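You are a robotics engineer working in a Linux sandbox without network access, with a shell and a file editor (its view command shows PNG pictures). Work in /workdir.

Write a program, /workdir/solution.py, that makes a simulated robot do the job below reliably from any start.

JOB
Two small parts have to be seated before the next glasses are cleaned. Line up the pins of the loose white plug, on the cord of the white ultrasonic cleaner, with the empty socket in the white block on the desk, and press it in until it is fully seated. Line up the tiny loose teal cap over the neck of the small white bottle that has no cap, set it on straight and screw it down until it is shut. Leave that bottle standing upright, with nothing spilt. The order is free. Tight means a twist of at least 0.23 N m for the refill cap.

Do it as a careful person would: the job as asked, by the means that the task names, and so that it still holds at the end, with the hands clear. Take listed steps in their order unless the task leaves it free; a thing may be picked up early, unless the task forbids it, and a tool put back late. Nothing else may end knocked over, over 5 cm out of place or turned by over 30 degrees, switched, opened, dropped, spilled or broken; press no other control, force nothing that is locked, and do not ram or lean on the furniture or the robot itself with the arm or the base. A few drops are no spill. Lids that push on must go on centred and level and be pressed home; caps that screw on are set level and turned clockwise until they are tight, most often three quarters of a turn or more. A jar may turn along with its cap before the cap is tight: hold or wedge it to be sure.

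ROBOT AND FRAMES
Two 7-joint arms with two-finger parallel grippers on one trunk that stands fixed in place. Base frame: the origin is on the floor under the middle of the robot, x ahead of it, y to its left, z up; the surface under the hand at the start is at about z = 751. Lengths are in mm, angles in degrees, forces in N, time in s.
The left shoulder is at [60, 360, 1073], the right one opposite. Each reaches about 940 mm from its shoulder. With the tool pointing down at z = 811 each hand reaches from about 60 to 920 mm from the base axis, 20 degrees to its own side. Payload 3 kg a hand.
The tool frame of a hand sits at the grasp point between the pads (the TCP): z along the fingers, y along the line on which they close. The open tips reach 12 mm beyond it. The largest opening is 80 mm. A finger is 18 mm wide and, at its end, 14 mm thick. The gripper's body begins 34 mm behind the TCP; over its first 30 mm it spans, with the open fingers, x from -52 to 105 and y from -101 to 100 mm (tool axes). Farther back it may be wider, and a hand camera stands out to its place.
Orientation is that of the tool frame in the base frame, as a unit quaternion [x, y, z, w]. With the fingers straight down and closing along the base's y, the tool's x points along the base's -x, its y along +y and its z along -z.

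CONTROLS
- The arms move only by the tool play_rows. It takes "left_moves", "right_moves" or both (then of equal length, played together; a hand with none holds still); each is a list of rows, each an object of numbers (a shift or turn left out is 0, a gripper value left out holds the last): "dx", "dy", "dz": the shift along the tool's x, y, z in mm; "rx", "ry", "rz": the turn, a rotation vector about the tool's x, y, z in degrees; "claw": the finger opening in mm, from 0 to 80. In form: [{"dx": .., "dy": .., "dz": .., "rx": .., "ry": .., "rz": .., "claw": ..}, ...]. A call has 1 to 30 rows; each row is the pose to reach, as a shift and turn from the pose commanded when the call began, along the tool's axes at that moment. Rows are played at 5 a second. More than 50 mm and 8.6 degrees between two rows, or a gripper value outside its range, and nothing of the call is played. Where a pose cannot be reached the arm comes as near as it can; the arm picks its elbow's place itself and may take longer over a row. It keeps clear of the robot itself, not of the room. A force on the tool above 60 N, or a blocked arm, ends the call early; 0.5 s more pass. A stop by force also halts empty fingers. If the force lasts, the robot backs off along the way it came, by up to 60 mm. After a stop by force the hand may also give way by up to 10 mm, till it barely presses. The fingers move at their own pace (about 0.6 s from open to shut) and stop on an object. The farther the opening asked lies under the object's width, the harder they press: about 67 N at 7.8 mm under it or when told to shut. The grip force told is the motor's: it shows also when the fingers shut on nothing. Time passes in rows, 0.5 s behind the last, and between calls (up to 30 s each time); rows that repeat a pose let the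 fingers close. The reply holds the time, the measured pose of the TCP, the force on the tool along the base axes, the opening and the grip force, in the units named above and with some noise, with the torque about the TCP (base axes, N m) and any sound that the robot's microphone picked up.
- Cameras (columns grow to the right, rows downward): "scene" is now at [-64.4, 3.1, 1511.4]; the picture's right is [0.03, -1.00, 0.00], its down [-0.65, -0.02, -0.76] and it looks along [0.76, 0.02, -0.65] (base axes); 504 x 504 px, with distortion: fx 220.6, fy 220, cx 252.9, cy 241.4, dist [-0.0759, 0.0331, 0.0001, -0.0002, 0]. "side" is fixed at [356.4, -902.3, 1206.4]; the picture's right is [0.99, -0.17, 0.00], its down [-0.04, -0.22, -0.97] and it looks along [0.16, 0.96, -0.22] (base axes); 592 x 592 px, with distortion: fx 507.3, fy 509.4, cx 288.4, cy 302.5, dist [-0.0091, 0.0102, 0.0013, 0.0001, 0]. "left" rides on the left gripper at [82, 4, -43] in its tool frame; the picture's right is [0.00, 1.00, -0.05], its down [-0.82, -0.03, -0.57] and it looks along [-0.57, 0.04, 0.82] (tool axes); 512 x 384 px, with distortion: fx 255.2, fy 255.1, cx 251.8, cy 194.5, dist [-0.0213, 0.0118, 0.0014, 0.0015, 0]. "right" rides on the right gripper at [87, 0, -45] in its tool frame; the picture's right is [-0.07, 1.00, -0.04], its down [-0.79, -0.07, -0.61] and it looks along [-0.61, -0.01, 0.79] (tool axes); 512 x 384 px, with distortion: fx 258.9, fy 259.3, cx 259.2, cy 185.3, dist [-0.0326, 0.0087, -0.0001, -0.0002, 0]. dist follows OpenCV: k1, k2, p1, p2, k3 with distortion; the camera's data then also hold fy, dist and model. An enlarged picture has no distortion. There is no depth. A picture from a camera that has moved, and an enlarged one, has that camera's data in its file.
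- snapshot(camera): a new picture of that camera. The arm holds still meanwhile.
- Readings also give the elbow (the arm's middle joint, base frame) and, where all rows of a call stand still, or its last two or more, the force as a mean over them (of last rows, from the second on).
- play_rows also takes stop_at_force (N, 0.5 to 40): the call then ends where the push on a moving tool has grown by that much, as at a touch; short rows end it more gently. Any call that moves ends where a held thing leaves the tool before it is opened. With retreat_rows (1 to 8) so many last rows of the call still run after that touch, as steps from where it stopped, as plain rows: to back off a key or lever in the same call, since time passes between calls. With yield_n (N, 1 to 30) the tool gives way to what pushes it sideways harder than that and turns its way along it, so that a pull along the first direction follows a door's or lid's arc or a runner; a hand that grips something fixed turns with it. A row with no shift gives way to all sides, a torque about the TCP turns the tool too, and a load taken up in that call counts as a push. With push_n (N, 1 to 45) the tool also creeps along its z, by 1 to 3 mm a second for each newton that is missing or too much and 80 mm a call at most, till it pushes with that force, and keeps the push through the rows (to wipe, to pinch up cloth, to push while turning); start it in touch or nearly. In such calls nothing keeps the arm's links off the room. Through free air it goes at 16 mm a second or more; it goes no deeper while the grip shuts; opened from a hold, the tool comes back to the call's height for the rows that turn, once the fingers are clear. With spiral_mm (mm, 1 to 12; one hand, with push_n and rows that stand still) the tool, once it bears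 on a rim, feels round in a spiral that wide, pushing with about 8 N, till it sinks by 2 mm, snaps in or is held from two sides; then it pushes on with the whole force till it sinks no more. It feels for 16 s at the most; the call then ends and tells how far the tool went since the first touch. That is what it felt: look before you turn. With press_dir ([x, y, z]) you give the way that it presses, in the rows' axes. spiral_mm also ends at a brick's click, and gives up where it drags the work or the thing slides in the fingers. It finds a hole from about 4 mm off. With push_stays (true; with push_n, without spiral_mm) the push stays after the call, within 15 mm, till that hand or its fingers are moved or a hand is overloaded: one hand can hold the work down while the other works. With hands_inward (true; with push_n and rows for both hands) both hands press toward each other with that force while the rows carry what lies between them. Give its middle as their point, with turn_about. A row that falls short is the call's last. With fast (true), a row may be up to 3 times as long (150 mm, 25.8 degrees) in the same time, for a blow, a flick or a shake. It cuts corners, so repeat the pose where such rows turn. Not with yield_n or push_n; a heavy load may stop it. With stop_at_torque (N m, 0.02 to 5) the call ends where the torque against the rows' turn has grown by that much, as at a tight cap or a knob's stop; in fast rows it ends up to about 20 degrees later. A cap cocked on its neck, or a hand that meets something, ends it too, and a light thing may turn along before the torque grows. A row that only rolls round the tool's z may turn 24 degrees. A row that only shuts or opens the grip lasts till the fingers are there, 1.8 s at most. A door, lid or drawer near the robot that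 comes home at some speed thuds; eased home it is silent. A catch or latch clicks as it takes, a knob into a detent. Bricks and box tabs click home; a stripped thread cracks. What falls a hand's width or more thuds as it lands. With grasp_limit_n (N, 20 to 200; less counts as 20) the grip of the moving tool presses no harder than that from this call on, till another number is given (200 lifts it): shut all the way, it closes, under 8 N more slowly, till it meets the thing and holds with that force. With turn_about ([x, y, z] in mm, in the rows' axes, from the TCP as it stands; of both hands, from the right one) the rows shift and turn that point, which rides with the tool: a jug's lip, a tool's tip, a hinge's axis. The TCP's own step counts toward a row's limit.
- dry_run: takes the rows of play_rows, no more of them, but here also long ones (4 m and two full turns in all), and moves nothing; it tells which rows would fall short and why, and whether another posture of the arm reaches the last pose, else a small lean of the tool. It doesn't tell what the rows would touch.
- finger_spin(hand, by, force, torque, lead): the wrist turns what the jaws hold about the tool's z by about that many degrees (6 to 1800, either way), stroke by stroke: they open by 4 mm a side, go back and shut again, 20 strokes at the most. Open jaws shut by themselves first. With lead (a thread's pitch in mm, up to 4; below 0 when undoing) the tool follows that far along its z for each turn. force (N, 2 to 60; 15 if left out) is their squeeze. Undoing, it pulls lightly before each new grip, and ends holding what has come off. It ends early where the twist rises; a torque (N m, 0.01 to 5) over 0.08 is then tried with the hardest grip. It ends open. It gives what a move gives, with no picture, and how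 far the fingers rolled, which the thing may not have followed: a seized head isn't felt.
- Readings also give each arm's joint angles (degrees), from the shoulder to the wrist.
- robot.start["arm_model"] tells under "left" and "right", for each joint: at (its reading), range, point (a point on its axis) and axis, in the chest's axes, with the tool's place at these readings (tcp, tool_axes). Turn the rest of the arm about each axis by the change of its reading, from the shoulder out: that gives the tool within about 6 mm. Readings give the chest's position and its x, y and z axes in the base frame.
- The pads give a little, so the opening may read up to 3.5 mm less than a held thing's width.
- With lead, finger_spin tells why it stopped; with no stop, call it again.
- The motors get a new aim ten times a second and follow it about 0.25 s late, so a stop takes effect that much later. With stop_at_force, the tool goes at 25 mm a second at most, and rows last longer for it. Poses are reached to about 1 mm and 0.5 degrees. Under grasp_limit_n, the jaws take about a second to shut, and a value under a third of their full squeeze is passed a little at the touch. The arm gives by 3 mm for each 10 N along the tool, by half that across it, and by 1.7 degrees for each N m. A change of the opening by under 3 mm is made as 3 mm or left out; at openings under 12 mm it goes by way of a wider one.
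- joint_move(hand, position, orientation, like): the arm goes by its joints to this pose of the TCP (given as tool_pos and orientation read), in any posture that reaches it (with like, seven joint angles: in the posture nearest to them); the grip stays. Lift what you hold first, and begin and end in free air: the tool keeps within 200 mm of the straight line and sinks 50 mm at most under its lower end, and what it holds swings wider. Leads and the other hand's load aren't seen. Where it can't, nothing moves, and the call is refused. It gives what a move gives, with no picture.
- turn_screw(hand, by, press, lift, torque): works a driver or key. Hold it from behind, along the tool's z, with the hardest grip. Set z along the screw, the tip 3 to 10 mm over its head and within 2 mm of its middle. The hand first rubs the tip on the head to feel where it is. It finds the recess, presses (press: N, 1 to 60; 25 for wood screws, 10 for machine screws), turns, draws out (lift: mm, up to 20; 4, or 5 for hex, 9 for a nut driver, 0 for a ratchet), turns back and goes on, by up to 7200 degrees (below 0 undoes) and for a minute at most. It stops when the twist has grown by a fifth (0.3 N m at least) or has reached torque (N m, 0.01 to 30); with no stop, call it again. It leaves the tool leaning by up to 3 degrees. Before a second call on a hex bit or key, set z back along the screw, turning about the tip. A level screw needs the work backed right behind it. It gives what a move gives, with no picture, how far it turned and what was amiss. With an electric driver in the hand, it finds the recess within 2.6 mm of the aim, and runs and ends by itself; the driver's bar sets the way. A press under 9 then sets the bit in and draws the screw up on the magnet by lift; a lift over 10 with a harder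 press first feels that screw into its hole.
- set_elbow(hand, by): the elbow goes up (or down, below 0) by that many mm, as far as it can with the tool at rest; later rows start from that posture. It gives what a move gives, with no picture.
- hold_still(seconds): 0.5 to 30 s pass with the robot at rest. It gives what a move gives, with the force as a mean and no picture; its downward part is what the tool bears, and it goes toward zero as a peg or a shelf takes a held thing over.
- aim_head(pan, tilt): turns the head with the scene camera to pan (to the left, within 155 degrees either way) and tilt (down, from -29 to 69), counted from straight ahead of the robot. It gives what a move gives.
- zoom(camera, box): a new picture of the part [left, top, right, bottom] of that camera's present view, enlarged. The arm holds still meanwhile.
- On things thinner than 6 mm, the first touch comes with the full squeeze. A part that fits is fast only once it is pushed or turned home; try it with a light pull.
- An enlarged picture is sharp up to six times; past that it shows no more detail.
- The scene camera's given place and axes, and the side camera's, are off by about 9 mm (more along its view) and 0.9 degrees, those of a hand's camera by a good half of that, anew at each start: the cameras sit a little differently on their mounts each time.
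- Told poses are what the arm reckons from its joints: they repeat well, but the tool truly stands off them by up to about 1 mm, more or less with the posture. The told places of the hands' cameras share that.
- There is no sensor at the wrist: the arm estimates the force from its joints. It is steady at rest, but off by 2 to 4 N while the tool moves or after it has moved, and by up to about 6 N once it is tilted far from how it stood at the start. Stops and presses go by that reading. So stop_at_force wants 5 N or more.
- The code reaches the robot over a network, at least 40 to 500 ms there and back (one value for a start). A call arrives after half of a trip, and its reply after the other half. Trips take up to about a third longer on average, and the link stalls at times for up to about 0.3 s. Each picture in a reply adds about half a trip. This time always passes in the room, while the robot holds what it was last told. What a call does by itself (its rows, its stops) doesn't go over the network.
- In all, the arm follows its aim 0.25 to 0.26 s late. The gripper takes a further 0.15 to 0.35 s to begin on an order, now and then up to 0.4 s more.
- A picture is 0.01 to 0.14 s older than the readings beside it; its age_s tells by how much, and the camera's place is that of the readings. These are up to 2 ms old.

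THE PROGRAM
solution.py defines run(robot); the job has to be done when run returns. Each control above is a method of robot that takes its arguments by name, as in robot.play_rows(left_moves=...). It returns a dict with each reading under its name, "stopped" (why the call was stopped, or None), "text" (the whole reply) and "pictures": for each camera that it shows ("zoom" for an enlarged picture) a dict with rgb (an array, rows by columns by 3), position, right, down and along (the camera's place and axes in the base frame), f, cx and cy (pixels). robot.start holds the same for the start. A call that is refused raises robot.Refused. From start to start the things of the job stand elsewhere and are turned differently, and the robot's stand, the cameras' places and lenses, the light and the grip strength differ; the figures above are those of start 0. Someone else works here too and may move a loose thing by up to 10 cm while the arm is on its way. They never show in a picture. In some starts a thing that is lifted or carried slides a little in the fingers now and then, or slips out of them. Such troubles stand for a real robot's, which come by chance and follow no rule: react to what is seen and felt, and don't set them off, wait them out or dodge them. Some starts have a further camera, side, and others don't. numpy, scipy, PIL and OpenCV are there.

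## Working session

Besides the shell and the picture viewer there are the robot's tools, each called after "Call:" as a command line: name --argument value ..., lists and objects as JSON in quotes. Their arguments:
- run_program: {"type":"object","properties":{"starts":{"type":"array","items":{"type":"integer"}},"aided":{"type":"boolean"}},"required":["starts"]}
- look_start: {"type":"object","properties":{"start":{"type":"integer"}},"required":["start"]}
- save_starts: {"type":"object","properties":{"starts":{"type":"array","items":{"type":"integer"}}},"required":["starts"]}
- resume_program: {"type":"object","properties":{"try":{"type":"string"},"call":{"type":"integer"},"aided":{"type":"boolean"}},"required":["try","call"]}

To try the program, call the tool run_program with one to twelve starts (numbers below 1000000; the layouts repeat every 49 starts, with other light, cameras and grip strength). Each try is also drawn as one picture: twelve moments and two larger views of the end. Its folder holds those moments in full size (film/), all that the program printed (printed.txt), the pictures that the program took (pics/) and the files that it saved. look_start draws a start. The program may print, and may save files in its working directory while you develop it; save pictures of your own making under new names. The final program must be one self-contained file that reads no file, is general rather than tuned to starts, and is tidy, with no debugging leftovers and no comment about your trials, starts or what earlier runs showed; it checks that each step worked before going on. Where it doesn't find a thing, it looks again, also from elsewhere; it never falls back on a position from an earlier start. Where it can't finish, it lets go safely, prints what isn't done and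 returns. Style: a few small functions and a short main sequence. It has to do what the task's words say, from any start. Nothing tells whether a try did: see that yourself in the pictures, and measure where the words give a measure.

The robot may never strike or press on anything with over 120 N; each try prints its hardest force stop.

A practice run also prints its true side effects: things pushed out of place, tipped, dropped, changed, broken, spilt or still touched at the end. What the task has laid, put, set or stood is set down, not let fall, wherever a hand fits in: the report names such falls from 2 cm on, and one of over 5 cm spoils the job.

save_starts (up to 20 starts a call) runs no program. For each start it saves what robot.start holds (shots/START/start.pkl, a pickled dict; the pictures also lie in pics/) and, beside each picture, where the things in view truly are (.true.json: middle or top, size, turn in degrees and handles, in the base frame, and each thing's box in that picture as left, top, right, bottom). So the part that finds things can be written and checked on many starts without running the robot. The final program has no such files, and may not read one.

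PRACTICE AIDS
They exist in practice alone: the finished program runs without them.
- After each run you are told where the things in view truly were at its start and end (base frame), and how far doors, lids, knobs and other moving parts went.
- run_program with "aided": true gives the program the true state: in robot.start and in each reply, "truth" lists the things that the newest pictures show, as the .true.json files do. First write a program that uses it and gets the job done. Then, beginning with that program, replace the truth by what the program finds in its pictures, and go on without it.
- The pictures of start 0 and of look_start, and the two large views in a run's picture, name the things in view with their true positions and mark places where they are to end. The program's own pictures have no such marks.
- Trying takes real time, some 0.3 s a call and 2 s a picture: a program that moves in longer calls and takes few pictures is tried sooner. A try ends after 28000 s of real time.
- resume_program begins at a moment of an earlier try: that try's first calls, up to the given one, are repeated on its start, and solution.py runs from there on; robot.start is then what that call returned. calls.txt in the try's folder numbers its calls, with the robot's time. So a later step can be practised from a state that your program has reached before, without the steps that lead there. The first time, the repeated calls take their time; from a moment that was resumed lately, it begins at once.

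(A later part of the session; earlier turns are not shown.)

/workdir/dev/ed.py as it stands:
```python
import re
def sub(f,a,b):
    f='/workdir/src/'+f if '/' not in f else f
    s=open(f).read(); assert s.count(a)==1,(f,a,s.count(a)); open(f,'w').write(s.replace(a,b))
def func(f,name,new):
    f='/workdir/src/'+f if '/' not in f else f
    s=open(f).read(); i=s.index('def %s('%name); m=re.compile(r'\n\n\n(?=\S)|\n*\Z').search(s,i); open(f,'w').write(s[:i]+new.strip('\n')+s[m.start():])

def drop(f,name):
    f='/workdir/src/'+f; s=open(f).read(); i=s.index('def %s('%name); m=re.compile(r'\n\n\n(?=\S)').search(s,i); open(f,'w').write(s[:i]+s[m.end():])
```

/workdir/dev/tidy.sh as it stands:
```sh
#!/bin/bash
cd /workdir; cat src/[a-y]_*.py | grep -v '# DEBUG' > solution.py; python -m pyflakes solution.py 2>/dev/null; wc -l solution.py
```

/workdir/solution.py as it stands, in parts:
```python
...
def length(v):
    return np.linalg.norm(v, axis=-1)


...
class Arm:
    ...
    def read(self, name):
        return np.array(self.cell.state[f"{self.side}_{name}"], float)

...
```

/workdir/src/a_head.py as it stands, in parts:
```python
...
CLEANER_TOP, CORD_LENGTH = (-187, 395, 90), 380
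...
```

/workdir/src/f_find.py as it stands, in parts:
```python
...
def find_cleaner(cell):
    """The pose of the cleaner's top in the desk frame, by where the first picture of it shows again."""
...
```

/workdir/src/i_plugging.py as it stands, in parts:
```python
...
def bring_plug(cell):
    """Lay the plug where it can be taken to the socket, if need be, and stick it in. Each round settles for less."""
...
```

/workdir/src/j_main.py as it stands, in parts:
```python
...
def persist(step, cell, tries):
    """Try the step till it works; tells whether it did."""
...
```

```bash
cd /workdir && cat src/h_plug.py src/j_main.py
```

```text
# ---------------------------------------------------------------- the plug

def seat_of(room):
    """The plug's pose in the socket, with its cord hanging down."""
    return room.desk @ pose((-11.5, 0, 80), (0, 0, -90)) @ pose(turn=(90, 0, 0))


def about(point, turn):
    """The motion that turns things about a point, by a rotation vector."""
    return pose(point, turn) @ pose(-point)


def coil(hand, cord):
    """The turn of an upright hand at that place that would take the coils out of the cord: its writhe, undone."""
    far = np.outer(np.geomspace(3, 3000, 150), UP)
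    line = np.r_[hand + far[::-1], np.linspace(hand, cord[0] + 20 * UP, 10)[:-1],
                 cord + np.linspace(20 * UP, 0, len(cord)), cord[-1] - far]
    steps, apart = np.gradient(line, axis=0), line[:, None] - line
    return -np.degrees(((np.cross(steps[:, None], steps) * apart).sum(2) / (length(apart) ** 3 + 1)).sum() / 2)


def unwinding(room, plug, cord, beside):
    """The turn about the vertical that undoes the cord's coils and points it at the robot.

    beside tells where the hand comes down, as the cord may arch right over the plug.
    """
    turns = np.arange(-720, 721, 360) - bearing(plug[:3, 1] @ room.desk[:3, :3])
    return turns[abs(turns - coil(apply(plug, (beside, 0, 0)), cord)).argmin()]


def way_in(grasp, aside=0):
    """Poses that bring the hand down beside a grasp and then over to it, so that a finger pushes the cord away."""
    return [grasp @ pose((0, aside, -100)), grasp @ pose((0, aside, -32)), grasp]


def hindrance(arm, grasp, cord, claw):
    """How badly the hand gets into the cord, or its fingertips into other things, on the way to a grasp."""
    gap, height = arm.cell.room.clearance(apply(grasp, [[(0, side * (claw / 2 + 7), 2) for side in (1, -1)]]), 11, ())
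    swept = np.concatenate([apply(inverse(grasp), cord) + back * UP for back in range(0, 100, 6)])
    centres, radii = arm.kin.hand_spheres(claw)
    depths = (radii + 5 - cdist(swept, centres)).reshape(17, -1).max(1)
    return depths.clip(0).sum() / (claw - 12) + max(0, 4 - gap[0], 6 - height[0])


def sidesteps(grasp, cord):
    """How far to either side of a grasp the hand has to come down, for the cord never to get between its fingers."""
    x, y, z = apply(inverse(grasp), cord[12:]).T
    passing, reach = (abs(x) < 11) & (z < 12), PLUG_CLAW / 2 + 14
    if (abs(y[passing & (z > -26)]) < reach - 3).any():
        return set()
    free = [aside for aside in range(-24, 25, 4) if (abs(y[passing & (z <= -26)] - aside) > reach + 3).all()]
    return {min(side, key=abs) for side in ([a for a in free if a <= 0], [a for a in free if a >= 0]) if side}


def side_grasps(plug, slants):
    """Ways to take the plug by its sides: tool pose, the plug's pose in the hand, and merit.

    The closing fingers swivel the plug square to them, but they do not roll it.
    """
    level = np.clip(np.degrees(np.arctan(plug[2, 0] / plug[2, 2])), -22, 22)
    for swivel, roll in itertools.product((0, 12, -12, 22, -22), {0, level * (abs(level) > 10)}):
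        for slant, way_round in itertools.product(slants, (1, -1)):
            grip = pose(turn=(0, roll, 0)) @ tool_pose((0, 0, 0), 90 * way_round, -slant * way_round) @ pose(-7 * UP)
            merit = -(abs(swivel) / 25 + abs(roll) / 16) ** 2
            yield about(plug[:3, 3], swivel * UP) @ plug @ grip, inverse(grip), merit


def end_grasps(plug):
    """The same for taking it by its ends, with a finger's tip or edge next to the cord."""
    face = np.mgrid[-13:14, :1, -7:8].reshape(3, -1).T
    backs = (0, 0, -19.5), (16, 0, -10), (-16, 0, -10)
    for slant, way_round, back in itertools.product(range(0, 360, 12), (0, 180), backs):
        grip = tool_pose(2 * UP, way_round, slant) @ pose(back)
        covered = (abs(apply(inverse(grip), face)[:, ::2] - (0, 3)) < 9).all(1).sum()
        if covered > 25:
            yield plug @ grip, inverse(grip), covered / 40 - 3.5


def pin_grasps(plug):
    """The same for taking it across both pins."""
    for way_round, slant in itertools.product((90, -90), range(0, 61, 12)):
        grip = pose(-27 * UP, (0, 180, 0)) @ tool_pose((0, 0, 0), way_round, slant) @ pose(-4 * UP)
        yield plug @ grip, inverse(grip), -(slant / 72) ** 2


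def reaches(cell, grasps, plug, cord):
    """For each grasp that keeps clear of the cord: the way in, the plug's pose in the hand, merit and unwinding."""
    turns = {side: unwinding(cell.room, plug, cord, 20 * side) for side in (-1, 0, 1)}
    for grasp, held, merit in grasps:
        if grasp[2, 2] < 0 and cell.right.hand_gaps([[grasp]], PLUG_CLAW)[0] > 3:
            for aside in sidesteps(grasp, cord):
                way = way_in(grasp, aside)
                yield (way, held, merit - hindrance(cell.right, grasp, cord, PLUG_CLAW) - (aside / 14) ** 2,
                       turns[np.sign(round(apply(inverse(plug) @ way[1], -20 * UP)[0] / 24))])


def shows_pins(arm, held):
    """Whether the hand's camera sees the pins of a plug held like that."""
    return unit(apply(inverse(held), arm.mount[:3, 3]))[2] < 0.5


def elbow_room(room, spot):
    """The merit of a spot in the desk frame, by its distance from the bottle."""
    return min(0, length(np.subtract(spot, room.boxes["bottle"][0])) - 170) / 30


def twirl(room, grasp, places, turn):
    """Poses of the upright hand at these places of the desk frame, turning evenly on the way."""
    headings = heading_of(grasp) + np.linspace(0, turn, len(places))
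    return pose(apply(room.desk, places), np.outer(headings, UP)) * (1, -1, -1, 1)


def swings(room, grasp, turn):
    """Ways, with their merits, to turn the hand over the open desk. A cord still coiled bears no pull.

    A wide turn to the right can also be spared, by drawing the coil up and out into a twist.
    """
    here = (inverse(room.desk) @ grasp)[:3, 3] * (1, 1, 0)
    for spot, early, short in itertools.product(SWING_SPOTS, (0, 0.5, 1), (0, 40, 80)):
        places = np.linspace(here + early * (spot - here), spot, 4)
        pull = max(0, length(places[0] - room.outlet) - length(here - room.outlet))
        yield (twirl(room, grasp, places + 85 * UP, turn - np.clip(turn, -short, short)),
               elbow_room(room, spot) - pull / 30 - short / 200 - abs(turn) / 400)
    if turn < -120:
        places = (-220, 150, 100), (-225, 165, 300), (-215, 75, 245), (-170, 10, 170)
        yield twirl(room, grasp, places, turn + 360), elbow_room(room, (-220, 150, 0)) - 2


def plan_carrying(cell, ways, beside=(None,)):
    """A plan that takes the plug in one of these ways, swings it round and brings it to the socket, or None."""
    routes, merits = [], []
    for way, held, merit, turn in ways:
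        ends = [seat_of(cell.room) @ pose(out * UP) @ inverse(held) for out in (50, 11)]
        merit += shows_pins(cell.right, held) / 3 - 2 * (ends[0][2, 2] + 0.65) ** 2
        for swing, ease in swings(cell.room, standing(way[2] @ held) @ inverse(held), turn):
            routes.append([*way, shifted(way[2], 20 * UP), *swing, *ends])
            merits.append(merit + ease)
    return cell.right.choose(routes, 44, merits, margin=20, least=3, beside=beside)


def plan_plugging(cell, plug, cord):
    """A plan that brings the plug straight from the desk to the socket, or None."""
    return plan_carrying(cell, reaches(cell, side_grasps(plug, range(10, 70, 8)), plug, cord))


def plan_holding(cell, plug):
    """A plan for the left hand to take the plug by its pins from the right hand, or None."""
    grasps, _, merits = zip(*pin_grasps(plug))
    return cell.left.choose([way_in(grasp) for grasp in grasps], PINS_CLAW, merits, least=5)


def plan_retaking(cell, plug, turn, beside=None):
    """A plan that brings the plug from the left hand to the socket, or None."""
    ways = [(way_in(plug @ grip), held, 0, turn)
            for grip, held, merit in side_grasps(np.eye(4), range(26, 60, 8)) if not merit]
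    return plan_carrying(cell, ways, [beside] * 3 + [cell.left.kin.zero])


def plan_giving(cell, ways, offer, heading, beside):
    """A plan that brings the plug from the desk up to the left hand and draws back, or None."""
    routes, merits, (hand, radii) = [], [], cell.right.kin.hand_spheres(PLUG_CLAW)
    for way, held, merit, turn in ways:
        away, _, holding = way_in(offer @ inverse(held))
        if len(routes) < 500 and cell.right.apart(apply(holding, hand), radii, beside) > 8:
            for swing, ease in swings(cell.room, way[2], turn + heading):
                routes.append([*way, shifted(way[2], 20 * UP), *swing, holding, away])
                merits.append(merit + ease)
    return cell.right.choose(routes, 44, merits, margin=20, least=3, beside=[None] * 9 + [beside])


def offers(room):
    """Poses in which the plug can change hands, with its heading and its roll in them."""
    for spot, (heading, pitch, roll) in itertools.product(OFFER_SPOTS, OFFERS):
        neck = room.desk @ pose(spot, (heading - 90) * UP) @ pose(turn=(pitch, 0, 0))
        yield neck @ pose((0, 30, 0), (0, roll, 0)), heading, roll


def plan_handing(cell, plug, cord):
    """Where the right hand can hold the plug up for the left, with the plans for both; or None."""
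    ways = reaches(cell, (*side_grasps(plug, range(0, 360, 10)), *end_grasps(plug)), plug, cord)
    ways, found = sorted(ways, key=lambda way: -way[2]), []
    for offer, heading, roll in offers(cell.room):
        twist = roll - bearing((plug[2, 2], -plug[2, 0]))
        hold = plan_holding(cell, offer)
        take = hold and plan_retaking(cell, offer, -heading, hold.postures[-1])
        if give := take and plan_giving(cell, ways, offer, heading, hold.postures[-1]):
            worth = give.worth + hold.worth + take.worth - 4.5 - (twist / 75) ** 4
            found.append(Handing(worth, offer, -heading, give, hold))
        DBG.append((heading, 0, roll, [p and round(float(p.worth), 1) for p in (hold, take, give)]))  # DEBUG
    return best_plan(found)


def plan_lifting(cell, plug, cord):
    """The same for a plug that lies with its pins up, which the left hand takes straight from the desk."""
    ways, found = list(reaches(cell, pin_grasps(plug), plug, cord)), []
    for offer, heading, roll in offers(cell.room):
        routes, merits = [], []
        for way, held, merit, turn in ways if abs(roll) > 60 else ():
            for swing, ease in swings(cell.room, way[2], turn + heading):
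                routes.append([*way, shifted(way[2], 20 * UP), *swing, offer @ inverse(held)])
                merits.append(merit + ease)
        hold = cell.left.choose(routes, 44, merits, margin=20, least=3)
        if take := hold and plan_retaking(cell, offer, -heading, hold.postures[-1]):
            found.append(Handing(hold.worth + take.worth, offer, -heading, None, hold))
        DBG.append((heading, 0, roll, [p and round(float(p.worth), 1) for p in (hold, take)]))  # DEBUG
    return best_plan(found)


def standing(plug):
    """The plug's pose when it stands on its pins and its cord, at the same place."""
    return pose(plug[:3, 3], (bearing(plug[:3, 1]) - 90) * UP) @ pose(turn=(22, 0, 0))


def way_down(room, rest, held):
    """Poses that set the held plug on the desk, turned like rest and under it, and take the hand away."""
    put = shifted(rest, (room.desk[2, 3] + 1 - apply(rest, np.concatenate(PLUG))[:, 2].min()) * UP) @ inverse(held)
    put[2, 3] = max(put[2, 3], room.desk[2, 3] + 15)
    return [shifted(put, 15 * UP), put, put @ pose(-75 * UP)]


def resting_places(room, plug, cord):
    """Poses on the open desk that the springy cord will put up with, and their merits.

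    They lie on an arc round the cleaner, with the plug turned a little out of its coil and its pins down.
    """
    turn, moved = min(unwinding(room, plug, cord, beside) for beside in (-15, 15)), []
    for arc in range(-70, 50, 12):
        left, right = np.clip(turn - arc - 225, 0, 70), np.clip(turn - arc + 200, -40, 0)
        place = about(cord[-1], arc * UP) @ about(cord[72], left * UP) @ about(cord[5], right * UP) @ plug
        spot, wound = (inverse(room.desk) @ place)[:3, 3], max(0, turn - arc - left - 240)
        moved.append((place, elbow_room(room, spot) - (length(spot - (-190, 100, 25)) / 80) ** 2 - wound / 20))
    for place, merit in sorted(moved, key=lambda pair: -pair[1])[:3]:
        upright = standing(place)
        pitched = upright @ pose(turn=np.outer((-40, -20, 20), (1, 0, 0)))
        for rest in (*between(place, upright, (0, 0.3, 0.6, 1)), *pitched):
            yield rest, merit - length(turn_of(inverse(upright) @ rest)) / 20


def plan_shifting(cell, plug, cord):
    """A plan that lays the plug where it is easier to take, or None."""
    places, routes, merits = list(resting_places(cell.room, plug, cord)), [], []
    for way, held, merit, _ in reaches(cell, (*side_grasps(plug, range(0, 360, 10)), *end_grasps(plug)), plug, cord):
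        for rest, room_there in places:
            routes.append([*way, shifted(way[2], 15 * UP), *way_down(cell.room, rest, held)])
            merits.append(merit + room_there)
    return best_plan(arm.choose(routes, PLUG_CLAW, merits, margin=20, least=3) for arm in cell.arms)


def plan_dragging(cell, cord):
    """A plan that draws the plug by its cord, in an arc round the cleaner, out to the open desk, or None."""
    outlet, routes, merits = cell.room.at(*cell.room.outlet), [], []
    arc = bearing(cell.room.at(-195, 100, 0) - outlet) - bearing(cord[0] - outlet)
    for k, skew, way_round, lean in itertools.product(range(12, 70, 6), (0, 20, -20), (0, 180), range(-50, 51, 10)):
        grasp = tool_pose(cord[k], bearing(cord[k + 3] - cord[k - 3]) + skew + way_round, lean)
        rise = max(0, cell.room.desk[2, 3] + 4.5 - apply(grasp, [(9, 0, 12), (-9, 0, 12)])[:, 2].min())
        drawn = [about(outlet, arc * share * UP) @ shifted(grasp, rise * UP) for share in (0, 1 / 3, 2 / 3, 1)]
        routes.append([drawn[0] @ pose(-75 * UP), *drawn, drawn[-1] @ pose(-75 * UP)])
        merits.append(-hindrance(cell.right, drawn[0], cord, CORD_CLAW) - k / 50 - abs(skew) / 40 - rise / 4)
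    return best_plan(arm.choose(routes, CORD_CLAW, merits, margin=20, least=3) for arm in cell.arms)


# ---------------------------------------------------------------- the job

def persist(step, cell, tries):
    """Try the step till it works; tells whether it did."""
    for count in range(tries):
        cell.variety = min(0.15 * count, 0.6)
        try:
            step(cell)
            return True
        except TROUBLES as trouble:
            print(f"{step.__name__}, try {count + 1}: {trouble}")
            log('TROUBLE', step.__name__, trouble, '' if isinstance(trouble, Failed) else traceback.format_exc()); dump()  # DEBUG
    return False


def run(robot):
    cell = Cell(robot)
    ready = persist(survey, cell, 3)
    if not (ready and persist(plug_in, cell, 12)):
        print("Not done: the plug is not seated in the socket.")
    if ready and not persist(restore_cleaner, cell, 2):
        print("Not done: the cleaner is not back in its place.")
    if not (ready and persist(shut_bottle, cell, 10)):
        print("Not done: the cap is not screwed tight on the bottle.")
    persist(Cell.park, cell, 3)
```

```bash
cd /workdir && cat src/i_plugging.py
```

```text
def reach_for_plug(plan, plug):
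    """Follow the plan as far as its grasp, looking at the plug twice on the way in case it has moved."""
    _, arm, route, _ = begin([plan])
    arm.grip(PLUG_CLAW)
    seen = plug
    for stops in ([route[1], route[2] @ pose(-32 * UP)], [route[2]]):
        share, seen = fit(PLUG, seen, [arm.view(seen[:3, 3], 55)], (3, 3, 1, 4, 4, 4), (10, 7, 5, 4, 3, 2, 1.5, 1.5))
        moved = (seen @ inverse(plug) @ route[2] - route[2])[:3, 3] * (1, 1, 0)
        log('  confirm plug', round(share,2), (seen - plug)[:3, 3], turn_of(inverse(plug) @ seen))  # DEBUG
        if share < 0.55 or length(moved) > 15:
            arm.move(route[0], 15)
            raise Failed("the plug is no longer where it was seen")
        for stop in stops:
            arm.approach(shifted(stop, moved))


def take_plug(arm, plug):
    """Close the fingers on the plug. Where they jam askew on its corners, turn them a little nearer to square."""
    arm.grip(0)
    if arm.read("finger_gap") > PLUG_WIDTH + 4:
        skew = (bearing(plug[:3, 1]) - heading_of(arm.tool) + 45) % 90 - 45
        arm.grip(PLUG_CLAW)
        arm.approach(about(arm.tool[:3, 3], 9 * np.sign(skew) * UP) @ arm.tool)
    arm.take(PLUG_WIDTH)


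def take_pins(arm, plug):
    """Close the fingers on the pins. Where they catch the plug's body, take the pins a little farther out."""
    arm.grip(0)
    if arm.read("finger_gap") > PINS_WIDTH + 3:
        arm.grip(PINS_CLAW)
        arm.approach(shifted(arm.tool, -4 * plug[:3, 2]))
    arm.take(PINS_WIDTH)


def shift_plug(plan, plug):
    """Lay the plug elsewhere, and let it go little by little so that its cord does not fling it."""
    _, arm, route, _ = plan
    reach_for_plug(plan, plug)
    try:
        take_plug(arm, plug)
        arm.put_down(route[3:-1])
        for claw in np.arange(arm.read("finger_gap"), PLUG_CLAW, 3.5)[1:]:
            arm.grip(claw)
    finally:
        arm.withdraw(PLUG_CLAW + 6, 75)


def drag_plug(plan):
    _, arm, route, _ = begin([plan])
    arm.grip(CORD_CLAW)
    arm.approach(route[1])
    try:
        arm.take(CORD_WIDTH, 30)
        arm.carry(route[2:-1])
    finally:
        arm.withdraw(CORD_CLAW, 75)


def plug_in_hand(arm, held):
    """The plug's pose in the hand, by a look whether it has tipped or slid. A roll shows only by the pins."""
    view, pins = arm.view((arm.tool @ held)[:3, 3], 42), shows_pins(arm, held)
    guesses = [shifted(arm.tool, -slide * UP) @ pose(turn=(0, tip, 0)) @ held @ pose(turn=(0, roll, 0))
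               for slide, tip, roll in itertools.product((0, 10, 20), (0, 15, -15), {0, 14 * pins, -14 * pins})]
    share, seen = best_fit(fit(PLUG, guess, [view], (0.5, 3, 3, 5, 4 * pins, 1), (6, 5, 4, 3, 2, 1.5, 1.2, 1))
                           for guess in guesses)
    plug = arm.tool @ held; d = inverse(plug) @ seen; log('  in hand', round(share,2), d[:3, 3], turn_of(d)); store('hand', view=pack(view), plug=plug, seen=seen, truth=tr().get(PN[0]), gap=arm.read('finger_gap'), tool=arm.tool)  # DEBUG
    if share < 0.62:
        raise Failed("the plug has slid in the fingers")
    return inverse(arm.tool) @ seen if share > 0.78 else held


def enter_socket(arm, held, seat):
    """Bring the pins of the held plug into the holes, far enough for it to stay there.

    A spiral search ends at full depth, so it is only used where the forearm has room for that.
    """
    outs, inward = np.array([4, 8, 11, 14]), -seat[:3, 2]

    def gap():
        return (inverse(seat) @ arm.tool @ held)[2, 3]

    for _ in range(3):
        held = plug_in_hand(arm, held)
        routes = [seat @ pose(np.outer((50, 27, out), UP)) @ inverse(held) for out in outs]
        plan = arm.choose(routes, 44, -outs / 2, least=4, floor=-6, seeds=())
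        if not plan:
            raise Failed("the plug has turned in the fingers")
        ready, near, home = plan.route
        deepest, _ = arm.kin.solve(plan.postures[-1:], routes[0][-1])
        log('  enter', (inverse(seat) @ home @ held)[2, 3].round(), deepest.round(), arm.clearance(deepest, 44, ["block"]))  # DEBUG
        arm.settle(near)
        show(arm, '  near', PN + ['socket'])  # DEBUG
        arm.move(home, 2, stop_at_force=8)
        show(arm, '  touch %.1f' % gap(), PN)  # DEBUG
        if gap() > 13.5 and arm.clearance(deepest, 44, skip=["block"])[0] > 4:
            arm.press(inward, 15, spiral_mm=5)
            show(arm, '  spiral %.1f' % gap(), PN)  # DEBUG
        arm.move(shifted(arm.tool, max(0, (home - arm.tool)[:3, 3] @ inward) * inward), 2, stop_at_force=15)
        show(arm, '  in %.1f' % gap(), PN)  # DEBUG
        if gap() < 15 and arm.holds():
            return
        arm.carry([ready])
    raise Failed("the pins did not find the holes")


def let_go(arm):
    """Take the hand away from the plug. If it alone holds the plug, it first sets that down on the open desk."""
    if arm.holds(slack=40) and not arm.other.holds():
        routes = [[arm.tool, *(tool_pose(arm.cell.room.at(x, y, z), heading, lean) for z in (120, 15))]
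                  for (x, y, _), heading, lean in itertools.product(SWING_SPOTS, range(0, 360, 30), (0, 30, -30))]
        merits = [-length(turn_of(inverse(now) @ above)) / 60 for now, above, _ in routes]
        with contextlib.suppress(Failed):
            arm.other.park()
            _, above, down = sure(arm.choose(routes, PLUG_CLAW, merits, seeds=())).route
            arm.move(above, 15)
            arm.put_down([down])
    arm.withdraw(PLUG_CLAW + 4, 100)


def insert_plug(plan, plug):
    """Carry the plug to the socket and leave it sticking there."""
    _, arm, route, _ = plan
    seat = seat_of(arm.cell.room)
    reach_for_plug(plan, plug)
    try:
        take_plug(arm, plug)
        if arm.other.holds():
            let_go(arm.other)
            arm.other.park()
        arm.carry(route[3:-1])
        enter_socket(arm, inverse(route[-2]) @ seat @ pose(50 * UP), seat)
    except TROUBLES:
        let_go(arm)
        raise
    arm.withdraw(PLUG_CLAW, 70)


def plug_aloft(holder, plug):
    """The true pose of the plug that is held up between the hands, by a look from each."""
    def rated(slide, tip):
        guess = shifted(about(holder.tool[:3, 3], tip * holder.tool[:3, 1]) @ plug, -slide * UP)
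        share, place = fit(PLUG, guess, views, (3, 3, 3, 5, 5, 5), (10, 7, 5, 4, 3, 2, 1.5, 1.5))
        return Fit(share - length(turn_of(inverse(plug) @ place)) / 200, place)

    views = [arm.view(plug[:3, 3], 55) for arm in holder.cell.arms]
    share, seen = best_fit(rated(*change) for change in itertools.product((0, 12), (0, 20, -20)))
    d = inverse(plug) @ seen; T = tr().get(PN[0]); log('  aloft', round(share, 2), d[:3, 3], turn_of(d), T and (T['centre'] - apply(seen, -9.5 * UP), T['tilt'], int(np.degrees(np.arccos(seen[2, 2]))))); store('aloft', views=[pack(v) for v in views], plug=plug, seen=seen, truth=T)  # DEBUG
    if share < 0.45:
        raise Failed("the plug has slid in the fingers")
    return seen


def pass_plug(handing, plug):
    """Hold the plug up for the left hand to take it by its pins. Gives its pose there."""
    _, offer, _, give, hold = handing
    right, left = give.arm, hold.arm
    reach_for_plug(give, plug)
    try:
        take_plug(right, plug)
        right.carry(give.route[3:-1])
        hold = plan_holding(left.cell, offer) or hold
        left.grip(PINS_CLAW)
        left.travel(hold.postures[0])
        for stop in hold.route[1:]:
            plug = plug_aloft(right, offer)
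            left.approach(plug @ inverse(offer) @ stop)
        take_pins(left, plug)
        return plug
    except TROUBLES:
        let_go(left)
        raise
    finally:
        let_go(right)


def lift_plug(handing, plug):
    """Take the plug by its upturned pins and hold it up where the right hand sees it. Gives its pose there."""
    _, offer, turn, _, hold = handing
    left = hold.arm
    reach_for_plug(hold, plug)
    try:
        take_pins(left, plug)
        left.carry(hold.route[3:])
        begin([plan_retaking(left.cell, offer, turn)])
        return offer
    except TROUBLES:
        let_go(left)
        raise


def hand_over(handing, plug):
    """Let the left hand hold the plug by its pins, for the right to take it as the socket needs it; and stick it in."""
    left, turn = handing.hold.arm, handing.turn
    plug = pass_plug(handing, plug) if handing.give else lift_plug(handing, plug)
    try:
        plug = plug_aloft(left, plug)
        begin([plan_retaking(left.cell, plug, turn)])
        plug = plug_aloft(left, plug)
        insert_plug(sure(plan_retaking(left.cell, plug, turn)), plug)
    except TROUBLES:
        let_go(left)
        raise


def bring_plug(cell):
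    """Lay the plug where it can be taken to the socket, if need be, and stick it in. Each round settles for less."""
    for bar in (-1.5, -3, -4.5, -6):
        plug, cord = find_plug(cell)
        cell.right.park()
        direct = plan_plugging(cell, plug, cord)
        if direct and direct.worth > bar:
            return insert_plug(direct, plug)
        handing = (plan_lifting if plug[2, 2] < -0.6 else plan_handing)(cell, plug, cord)
        if handing and handing.worth > bar:
            return hand_over(handing, plug)
        shift = plan_shifting(cell, plug, cord)
        if shift and shift.worth > 3 * bar:
            shift_plug(shift, plug)
        elif drag := plan_dragging(cell, cord):
            drag_plug(drag)
    raise Failed("the plug could not be laid within reach")


def press_plug(cell):
    """Press the plug home with the shut fingertips, in small steps till it has snapped in and gives no more."""
    room, routes, merits = cell.room, [], []
    inward = room.desk[:3, 0]
    for lean, heading, way_round in itertools.product((85, 75, 65), (0, 15, -15, 30), (1, -1)):
        tip = room.desk @ tool_pose((-23, 0, 80), heading + 90 - 90 * way_round, lean * way_round) @ pose(-12 * UP)
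        routes.append([shifted(tip, ahead * inward) for ahead in (-60, 1)])
        merits.append(-((90 - lean) / 20) ** 2 - (heading / 20) ** 2 + way_round / 4)
    _, arm, route, _ = begin([arm.choose(routes, 0, merits, margin=20, least=3) for arm in cell.arms])
    log('  press with', arm.side, brief(route[0])); gap = lambda: (route[1] - arm.tool)[:3, 3] @ inward - 3  # DEBUG
    arm.grip(0, 20)
    try:
        arm.move(shifted(route[1], -16 * inward), 3, stop_at_force=6)
        show(arm, '  touch %.1f' % gap(), PN)  # DEBUG
        enough = 52
        for _ in range(60):
            stopped = arm.play([pose(1.3 * inward @ arm.tool[:3, :3])])
            show(arm, '  press %.1f' % gap(), PN)  # DEBUG
            force = -arm.read("wrist_force") @ inward
            if "snap" in cell.sounds:
                enough = np.clip(force + 11, 30, enough)
            if stopped or force > enough:
                return
            if (arm.tool - route[1])[:3, 3] @ inward > 4:
                raise Failed("the plug is not in the socket")
    finally:
        arm.move(route[0], 10)
        show(arm, '  after', PN + ['socket'])  # DEBUG
        arm.grip(80)


def socket_is_empty(cell):
    cell.park()
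    holes = cell.room.at(0, 0, 80)
    return find_holes(cell.view(holes, 70), holes[2]) is not None


def plug_in(cell):
    find_bottle(cell)
    if socket_is_empty(cell):
        cell.sounds = ""
        cell.room.boxes.pop("cord", None)
        bring_plug(cell)
        find_cleaner(cell)
    press_plug(cell)
    cell.room.boxes["cord"] = [(-165, 110, 0), (-60, 290, 90)]
    if "snap" not in cell.sounds or socket_is_empty(cell):
        raise Failed("the plug did not go home")


def push_cleaner(cell, top):
    """Slide the cleaner back with the spread fingertips against its end; not all the way, as the cord may be taut."""
    routes, home = [], pose(CLEANER_TOP)
    stops = (top, (0, -160, 10)), (top, (0, -120, -45)), (home, (0, -135, -45)), (home, (0, -180, 10))
    for lean in (55, 65, 75):
        routes.append([cell.room.desk @ frame @ tool_pose(tips, 90, lean) @ pose(-12 * UP) for frame, tips in stops])
    _, arm, route, _ = begin([arm.choose(routes, 50, skip=["cleaner", "cord"]) for arm in cell.arms])
    arm.grip(50)
    arm.approach(route[1])
    arm.move(route[2], 5, stop_at_force=12)
    arm.move(arm.tool @ inverse(route[2]) @ route[3], 15)
    arm.grip(80)


def restore_cleaner(cell):
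    """See that the cleaner stands about where it stood, as its cord may have drawn it along."""
    def displaced(top):
        return length(top[:3, 3] - CLEANER_TOP) > 47 or length(turn_of(top)) > 26

    if displaced(top := find_cleaner(cell)):
        push_cleaner(cell, top)
        if displaced(find_cleaner(cell)):
            raise Failed("the cleaner did not slide back")
```

```bash
cd /workdir && python - <<'EOF'
exec(open('dev/ed.py').read())
drop('i_plugging.py','push_cleaner')
drop('i_plugging.py','restore_cleaner')
sub('j_main.py','''    if ready and not persist(restore_cleaner, cell, 2):
        print("Not done: the cleaner is not back in its place.")
''','')
sub('i_plugging.py','''        bring_plug(cell)
        find_cleaner(cell)
''','''        bring_plug(cell)
        if length(find_cleaner(cell)[:3, 3] - CLEANER_TOP) > 50:
            print("The cord has drawn the cleaner out of its place.")
''')
EOF
tail -25 src/i_plugging.py; cat src/g_cap.py; dev/tidy.sh; python dev/lint.py; tail -50 solution.py
```

```text
# ---------------------------------------------------------------- the cap

def hook(arm, held, mouth, heading, turn):
    """Catch the neck with one side of the cap's rim, level the cap and lower it; tells whether it sank on."""
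    def at(out, depth, tilt):
        rim = pose(mouth, heading * UP) @ pose((10.3 + out, 0, -depth), (0, tilt, 0))
        return rim @ pose((-10.3, 0, 0), (turn - heading) * UP) @ inverse(held)

    def sunk():
        return mouth[2] - (arm.tool @ held)[2, 3]

    arm.settle(at(2.8, -6, 18))
    path = ((2.8, -2, 18), (2.8, 2, 18), (2.8, 2, 18), (0, 2, 18), (-1.5, 2, 18), (-2.2, 2.3, 12), (-2.8, 2.6, 6),
            (-3.3, 3, 0), (-3.3, 3, 0))
    before = arm.read("wrist_force")[2]
    arm.play([inverse(arm.tool) @ at(*step) for step in path])
    if arm.read("wrist_force")[2] - before < 6:
        arm.move(at(-2, 13, 0), 2, stop_at_force=7)
    if 1.3 < sunk() < 6:
        arm.move(at(-2, 13, 0), 2, stop_at_force=10)
    return sunk() > 4


def seat_cap(arm, held, bottle, heading):
    """Set the held cap on the neck, each time at a slightly other turn. A bottle that comes up with it is capped."""
    home = bottle
    arm.carry([tool_pose(bottle + 150 * UP, heading)])
    for turn in (0, 10, -10, 5, -5, 15, 2, 12, -8, 7, -3, -13):
        bottle = confirm(arm, BOTTLE, bottle, 25)
        cap = arm.tool @ held
        cap = fit(CAP, cap, [arm.view(cap[:3, 3], 30)], (0.1, 0.3, 3, 0, 0.5, 0), (6, 4, 3, 2, 1.5, 1)).place
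        held = inverse(arm.tool) @ cap
        towards_home = heading if (bottle - home) @ arm.tool[:3, 0] > -6 else heading + 180
        if hook(arm, held, bottle + 104 * UP, towards_home, turn):
            return
        arm.carry([tool_pose(bottle + 150 * UP, heading)])
        if measure(arm, BOTTLE, bottle + 34 * UP, rise=0.3).share > 0.7:
            return arm.put_down([tool_pose(bottle + 105 * UP, heading)])
    raise Failed("the cap did not go on the neck")


def set_cap(plan, cap, bottle):
    """Pick the upright cap up and set it on the bottle."""
    _, arm, route, _ = begin([plan])
    heading = heading_of(route[0])
    arm.grip(50)
    arm.approach(tool_pose(confirm(arm, CAP, cap, 25) + 60 * UP, heading))
    grasp = tool_pose(confirm(arm, CAP, cap, 25) + 16 * UP, heading)
    arm.approach(grasp)
    try:
        arm.take(24.4)
        arm.carry([shifted(grasp, 125 * UP)])
        seat_cap(arm, inverse(tool_pose(16 * UP, heading)), bottle, heading)
        arm.grip(36)
        arm.play(pose(np.outer((2, 4, 6, 8), UP)))  # wipes off a cap that clings to a pad
    except Failed:
        if arm.holds():
            arm.put_down([shifted(arm.tool, 25 * UP), shifted(grasp, 125 * UP), grasp])
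        raise
    finally:
        arm.withdraw(50, 110)


def rearrange_cap(cell, cap, bottle):
    """Move the cap to an open spot and, unless it is upright, tip it about a quarter turn towards that."""
    middle, axis = apply(cap, 7.6 * UP), cap[:3, 2]
    middle[2] = max(apply(cap, CAP[0])[:, 2].min(), cell.room.desk[2, 3]) + 17.5
    headings = range(0, 360, 20) if abs(axis[2]) > 0.7 else [bearing(axis)]
    moves = [(h + a, lean, lean) for h in headings for a in (0, 180) for lean in (0, 30, 45)]
    if axis[2] < 0.7:
        moves += [move for h in headings for low in (-28, -23, -18) for move in ((h, low, 48), (h + 180, 48, low))]
    places = [cell.room.at(-400, y, 17.5) for y in range(-80, 300, 40)]
    place = min((p for p in places if length(p - bottle) > 190), key=lambda p: length(p - middle))
    routes, merits = [], []
    for (heading, first, last), swing in itertools.product(moves, (0, 70, -70, 140, -140)):
        pick, put = tool_pose(middle, heading, first), tool_pose(place, heading + swing, last)
        routes.append([shifted(T, z * UP) for T, z in ((pick, 110), (pick, 0), (pick, 20), (put, 20), (put, 0))])
        merits.append(abs(last - first) / 10 - abs(swing) / 200)
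    _, arm, route, _ = begin([arm.choose(routes, 50, merits, margin=12) for arm in cell.arms])
    arm.grip(50)
    try:
        arm.approach(route[1])
        arm.take(24.4)
        arm.put_down(route[2:])
    finally:
        arm.grip(50)
        arm.move(shifted(arm.tool, 110 * UP), 20)


def put_cap_on(cell, bottle):
    """Bring the cap to where it can be taken from above, if need be, and set it on the bottle."""
    for _ in range(6):
        cap = find_cap(cell)
        cell.park()
        foot = cap[:3, 3]
        stops = ((foot, 130, 0), (foot, 16, 0), (foot, 130, 0), (bottle, 150, 0), (bottle, 122, 18), (bottle, 122, -18))
        routes = [[tool_pose(p + z * UP, heading, lean) for p, z, lean in stops] for heading in range(0, 360, 20)]
        plan = cap[2, 2] > 0.9 and best_plan(arm.choose(routes, 50, margin=20, least=6) for arm in cell.arms)
        if plan:
            return set_cap(plan, foot, bottle)
        rearrange_cap(cell, cap, bottle)
    raise Failed("the cap could not be turned upright")


def plan_screwing(cell, bottle):
    """Plans for one hand to hold the bottle from the side and the other to turn the cap from across it."""
    holds = []
    for arm, heading in itertools.product(cell.arms, range(0, 360, 15)):
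        grips = [tool_pose(bottle + z * UP, heading, lean) @ pose(-3 * UP) for lean, z in ((84, 62), (78, 57), (70, 50))]
        routes = [[grip @ pose((50, 0, -80)), grip @ pose((10, 0, -55)), grip] for grip in grips]
        plan = arm.choose(routes, 70, margin=15, skip=["bottle"])
        holds += [plan] if plan else []
    options = list(itertools.product((50, 62), (245, 225, 205, 185, 165), (60, 30)))
    pairs = []
    for hold in sorted(holds, key=lambda plan: -plan.worth):
        routes = []
        for lean, across, stroke in options:
            turn = [tool_pose(bottle + 108 * UP, heading_of(hold.route[0]) + across - a, lean) for a in (0, stroke)]
            routes.append([turn[0] @ pose((0, 0, -60)), *turn])
        beside = hold.postures[-1:]
        turn = hold.arm.other.choose(routes, 40, [o[2] / 50 for o in options], 20, skip=["bottle"], beside=beside)
        pairs += [(hold, turn)] if turn else []
        if len(pairs) == 8:
            break
    if not pairs:
        raise Failed("there is no room for both hands at the bottle")
    return max(pairs, key=lambda pair: pair[0].worth + pair[1].worth)


def stroke(arm, grasp, turns, squeeze):
    """Take the cap, turn it by each of the turns till the twist is ample, and let go. Gives the twist that it bore."""
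    def twist():
        return -arm.other.read("ft_torque")[2]

    arm.settle(grasp)
    arm.grip(0, squeeze)
    down, start = -arm.tool[2, :3], twist()
    for turn in turns:
        steps = [pose(turn=down * a) for a in np.linspace(0, turn, int(turn / 7) + 2)[1:]]
        arm.play(steps, **(dict(push_n=6, press_dir=down.tolist()) if turn > 5 else {}))
        if twist() - start > 0.38:
            break
    loaded = twist()
    arm.grip(40)
    return min(loaded - start, loaded - twist())


def screw_cap(cell, seen):
    """Hold the bottle and turn the cap down till it has borne the twist twice."""
    hold, turn = plan_screwing(cell, seen)
    holder, arm = hold.arm, turn.arm
    sweep = length(turn_of(inverse(turn.route[1]) @ turn.route[2]))
    with contextlib.ExitStack() as afterwards:
        holder.grip(70)
        holder.travel(hold.postures[0])
        holder.move(shifted(hold.route[1], confirm(holder, BOTTLE, seen, 25) - seen), 15)
        afterwards.callback(holder.move, hold.route[0], 15)
        aside = (confirm(holder, BOTTLE, seen, 25) - seen) * (1, 1, 0)
        holder.approach(shifted(hold.route[2], aside))
        afterwards.callback(holder.withdraw, 70, 50)
        holder.take(43, 45)
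        arm.grip(40)
        arm.travel(turn.postures[0])
        afterwards.callback(arm.park)
        grasp = shifted(turn.route[1], confirm(arm, CAP, seen + aside + 95 * UP, 9) - seen - 95 * UP)
        arm.approach(grasp)
        afterwards.callback(arm.withdraw, 40, 60)
        for _ in range(int(900 / sweep)):
            if stroke(arm, grasp, [sweep], 22) > 0.1 and all(stroke(arm, grasp, [1] * 32, 45) > 0.28 for _ in range(2)):
                return
            grasp = shifted(grasp, -sweep / 180 * UP)
    raise Failed("the cap did not become tight")


def shut_bottle(cell):
    bottle, capped = find_bottle(cell)
    if not capped:
        put_cap_on(cell, bottle)
        bottle, capped = find_bottle(cell)
    if not capped:
        raise Failed("the cap is not on the bottle")
    screw_cap(cell, bottle)
    if not find_bottle(cell)[1]:
        raise Failed("the cap came off again")


1329 solution.py
unused globals {'plan_plugging', 'PINS_WIDTH', 'PLUG_WIDTH', 'find_plug', 'plan_dragging', 'plan_lifting', 'CORD_WIDTH', 'plan_shifting', 'plan_handing'}
unused methods {'plan_plugging', '__init__', 'find_plug', 'press', 'plan_dragging', 'plan_lifting', 'plan_shifting', 'plan_handing'}
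unused attrs {'sounds'}
UNDEFINED run plug_in
UNDEFINED run restore_cleaner
long survey 30
long choose 29
[]
            yield rest, merit - length(turn_of(inverse(upright) @ rest)) / 20


def plan_shifting(cell, plug, cord):
    """A plan that lays the plug where it is easier to take, or None."""
    places, routes, merits = list(resting_places(cell.room, plug, cord)), [], []
    for way, held, merit, _ in reaches(cell, (*side_grasps(plug, range(0, 360, 10)), *end_grasps(plug)), plug, cord):
        for rest, room_there in places:
            routes.append([*way, shifted(way[2], 15 * UP), *way_down(cell.room, rest, held)])
            merits.append(merit + room_there)
    return best_plan(arm.choose(routes, PLUG_CLAW, merits, margin=20, least=3) for arm in cell.arms)


def plan_dragging(cell, cord):
    """A plan that draws the plug by its cord, in an arc round the cleaner, out to the open desk, or None."""
    outlet, routes, merits = cell.room.at(*cell.room.outlet), [], []
    arc = bearing(cell.room.at(-195, 100, 0) - outlet) - bearing(cord[0] - outlet)
    for k, skew, way_round, lean in itertools.product(range(12, 70, 6), (0, 20, -20), (0, 180), range(-50, 51, 10)):
        grasp = tool_pose(cord[k], bearing(cord[k + 3] - cord[k - 3]) + skew + way_round, lean)
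        rise = max(0, cell.room.desk[2, 3] + 4.5 - apply(grasp, [(9, 0, 12), (-9, 0, 12)])[:, 2].min())
        drawn = [about(outlet, arc * share * UP) @ shifted(grasp, rise * UP) for share in (0, 1 / 3, 2 / 3, 1)]
        routes.append([drawn[0] @ pose(-75 * UP), *drawn, drawn[-1] @ pose(-75 * UP)])
        merits.append(-hindrance(cell.right, drawn[0], cord, CORD_CLAW) - k / 50 - abs(skew) / 40 - rise / 4)
    return best_plan(arm.choose(routes, CORD_CLAW, merits, margin=20, least=3) for arm in cell.arms)


# ---------------------------------------------------------------- the job

def persist(step, cell, tries):
    """Try the step till it works; tells whether it did."""
    for count in range(tries):
        cell.variety = min(0.15 * count, 0.6)
        try:
            step(cell)
            return True
        except TROUBLES as trouble:
            print(f"{step.__name__}, try {count + 1}: {trouble}")
    return False


def run(robot):
    cell = Cell(robot)
    ready = persist(survey, cell, 3)
    if not (ready and persist(plug_in, cell, 12)):
        print("Not done: the plug is not seated in the socket.")
    if ready and not persist(restore_cleaner, cell, 2):
        print("Not done: the cleaner is not back in its place.")
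    if not (ready and persist(shut_bottle, cell, 10)):
        print("Not done: the cap is not screwed tight on the bottle.")
    persist(Cell.park, cell, 3)Traceback (most recent call last):
  File "<stdin>", line 3, in <module>
  File "<string>", line 10, in drop
AttributeError: 'NoneType' object has no attribute 'end'
```

```bash
cd /workdir && wc -l src/i_plugging.py && cp src_bak_097/i_plugging.py src/i_plugging.py && cp src_bak_097/j_main.py src/j_main.py && python - <<'EOF'
exec(open('dev/ed.py').read())
sub('i_plugging.py','''        bring_plug(cell)
''','''        bring_plug(cell)
        if length(find_cleaner(cell)[:3, 3] - CLEANER_TOP) > 50:
            print("The cord has drawn the cleaner out of its place.")
''')
EOF
dev/tidy.sh; python dev/lint.py; diff good_097.py solution.py; cat dev/judge.py; ls runs | sed 's/.*start//' | sort -n | uniq | tr '\n' ' '
```

```text
0 src/i_plugging.py
1590 solution.py
unused globals set()
unused methods {'__init__'}
unused attrs set()
long survey 30
long choose 29
[]
21c21
< CORD_OUTLET, CORD_LENGTH = (-165, 292, 16), 380
---
> CLEANER_TOP, CORD_LENGTH = (-187, 395, 90), 380
175,176c175
<             "cleaner": [(-252, 290, 0), (-122, 500, 100)], "glasses": [(-52, 229, 0), (-22, 365, 44)],
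<             "temples": [(-40, 240, 0), (115, 380, 42)],
---
>             "glasses": [(-52, 229, 0), (-22, 365, 44)], "temples": [(-40, 240, 0), (115, 380, 42)],
180a180
>         self.note_cleaner(pose(CLEANER_TOP))
193a194,198
>     def note_cleaner(self, top):
>         """Keep the cleaner's box and its cord's outlet, from the pose of its top."""
>         corners = apply(top, list(itertools.product((-65, 65), (-105, 105), (-90, 10))))
>         self.boxes["cleaner"], self.outlet = [corners.min(0), corners.max(0)], apply(top, (22, -103, -74))
> 
431a437
>         self.cleaner_at_first = None
742a749,766
> def find_cleaner(cell):
>     """The pose of the cleaner's top in the desk frame, by where the first picture of it shows again."""
>     def chart(x, y, turn):
>         grid = np.dstack(np.mgrid[-x:x:2, -y:y:2, :1])
>         return sample(view.rgb, view.project(apply(cell.room.desk @ pose(CLEANER_TOP, turn * UP), grid)))
> 
>     cell.park()
>     view, turns = cell.view(cell.room.at(-190, 310, 50), 290), range(-60, 61, 3)
>     if cell.cleaner_at_first is None:
>         cell.cleaner_at_first = chart(64, 104, 0)
>     scores = np.array([cv2.matchTemplate(chart(264, 354, turn), cell.cleaner_at_first, cv2.TM_CCOEFF_NORMED)
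>                        for turn in turns])
>     k, row, column = np.unravel_index(scores.argmax(), scores.shape)
>     top = pose(CLEANER_TOP, turns[k] * UP) @ pose((2 * row - 200, 2 * column - 250, 0))
>     cell.room.note_cleaner(top)
>     return top
> 
> 
759c783
<     outlet = room.at(*CORD_OUTLET)
---
>     outlet = room.at(*room.outlet)
816c840
<     cell.park()
---
>     find_cleaner(cell)
824c848
<             wide.append(arm.view((2 * place + room.at(*CORD_OUTLET)) / 3, 200))
---
>             wide.append(arm.view((2 * place + room.at(*room.outlet)) / 3, 200))
1143c1167
<         pull = max(0, length(places[0] - CORD_OUTLET) - length(here - CORD_OUTLET))
---
>         pull = max(0, length(places[0] - room.outlet) - length(here - room.outlet))
1271c1295
<     outlet, routes, merits = cell.room.at(*CORD_OUTLET), [], []
---
>     outlet, routes, merits = cell.room.at(*cell.room.outlet), [], []
1536a1561,1562
>         if length(find_cleaner(cell)[:3, 3] - CLEANER_TOP) > 50:
>             print("The cord has drawn the cleaner out of its place.")
import sys,glob,json,cv2,numpy as np
sys.path[:0]=['/workdir','/workdir/dev']
import good_097 as S
from mont import mont
def view(f):
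    j=json.load(open(f[:-4]+'.json')); j['rgb']=cv2.imread(f)[...,::-1]; return S.View(j)
A=[];B=[];L=[]
for d in sorted(glob.glob('/workdir/runs/%s*'%sys.argv[1]),key=lambda d:int(d.split('start')[-1])):
    z=sorted(glob.glob(d+'/pics/*zoom.png'),key=lambda f:int(f.split('/')[-1].split('_')[0]))
    v=view(z[-2]); w=view(z[-1])
    best=S.best_fit(S.fit(S.BOTTLE,S.pose(v.on_level(v.size/2,h+52)-52*S.UP),[v],(4,4,0,0,0,0),(10,7,5,4,3,2,1.5,1.2,1.2)) for h in (736,742,748,754))
    cap=S.best_fit(S.fit(S.CAP,best.place@S.pose(h*S.UP),[v,w],(.05,.05,3,0,0,0),(3,2,1.5,1.2,1.2)) for h in (90,93,96,99))
    print(d[-14:],'bottle %.2f cap %.2f rim height %.1f'%(best.share,cap.share,(cap.place-best.place)[2,3]))
    A.append(cv2.imread(z[-1])); L.append(d.split('start')[-1])
    s=sorted(glob.glob(d+'/pics/*scene.png'))[-1]; e=sorted(glob.glob(d+'/film/*.png'))[-1]
    a,b=cv2.imread(s),cv2.imread(e); o=(b.shape[1]-b.shape[0])//2; b=cv2.resize(b[:,o:o+b.shape[0]],a.shape[1::-1])
    B.append(np.dstack([a[...,1],a[...,1],b[...,1]])[170:330,110:350])
mont(A,'/tmp/m.png',6,.45,labels=L); mont(B,'/tmp/n.png',4,1.7,labels=L)
0 1 2 3 4 5 9 10 13 17 18 20 22 23 27 28 29 32 33 36 37 38 39 40 41 43 44 45 47 48 50 99 106 107 121 131 132 133 134 138 140 143 144 198 201 202 203 204 206 207 208 210 211 212 213 215 217 218 219 220 221 222 223 225 226 227 230 231 237 238 240 241 242 243 244 260 262 263 269 277 282 288 291 292 294 295 297 298 303 307 309 311 312 314 319 322 326 331 337 356 365 366 367 369 370 371 372 373 374 376 377 378 379 381 382 383 384 385 405 417 420 441 442 449 450 454 458 459 461 463 464 466 468 469 473 474 477 478 480 484 485 486 489 492 493 494 495 496 497 500 501 502 504 505 506 509 511 514 516 519 520 521 524 525 528 530 531 532 536 537 539 540 547 548 552 556 557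 561 562 564 567 568 571 572 575 576 578 582 583 584 1001 2102 3203 4304 5405 6506 7607 8708 9809 10910 12011 13112 
```

```bash
cd /workdir && cp -r src src_bak_101 && cp solution.py good_101.py
```

```text
(no output)
```

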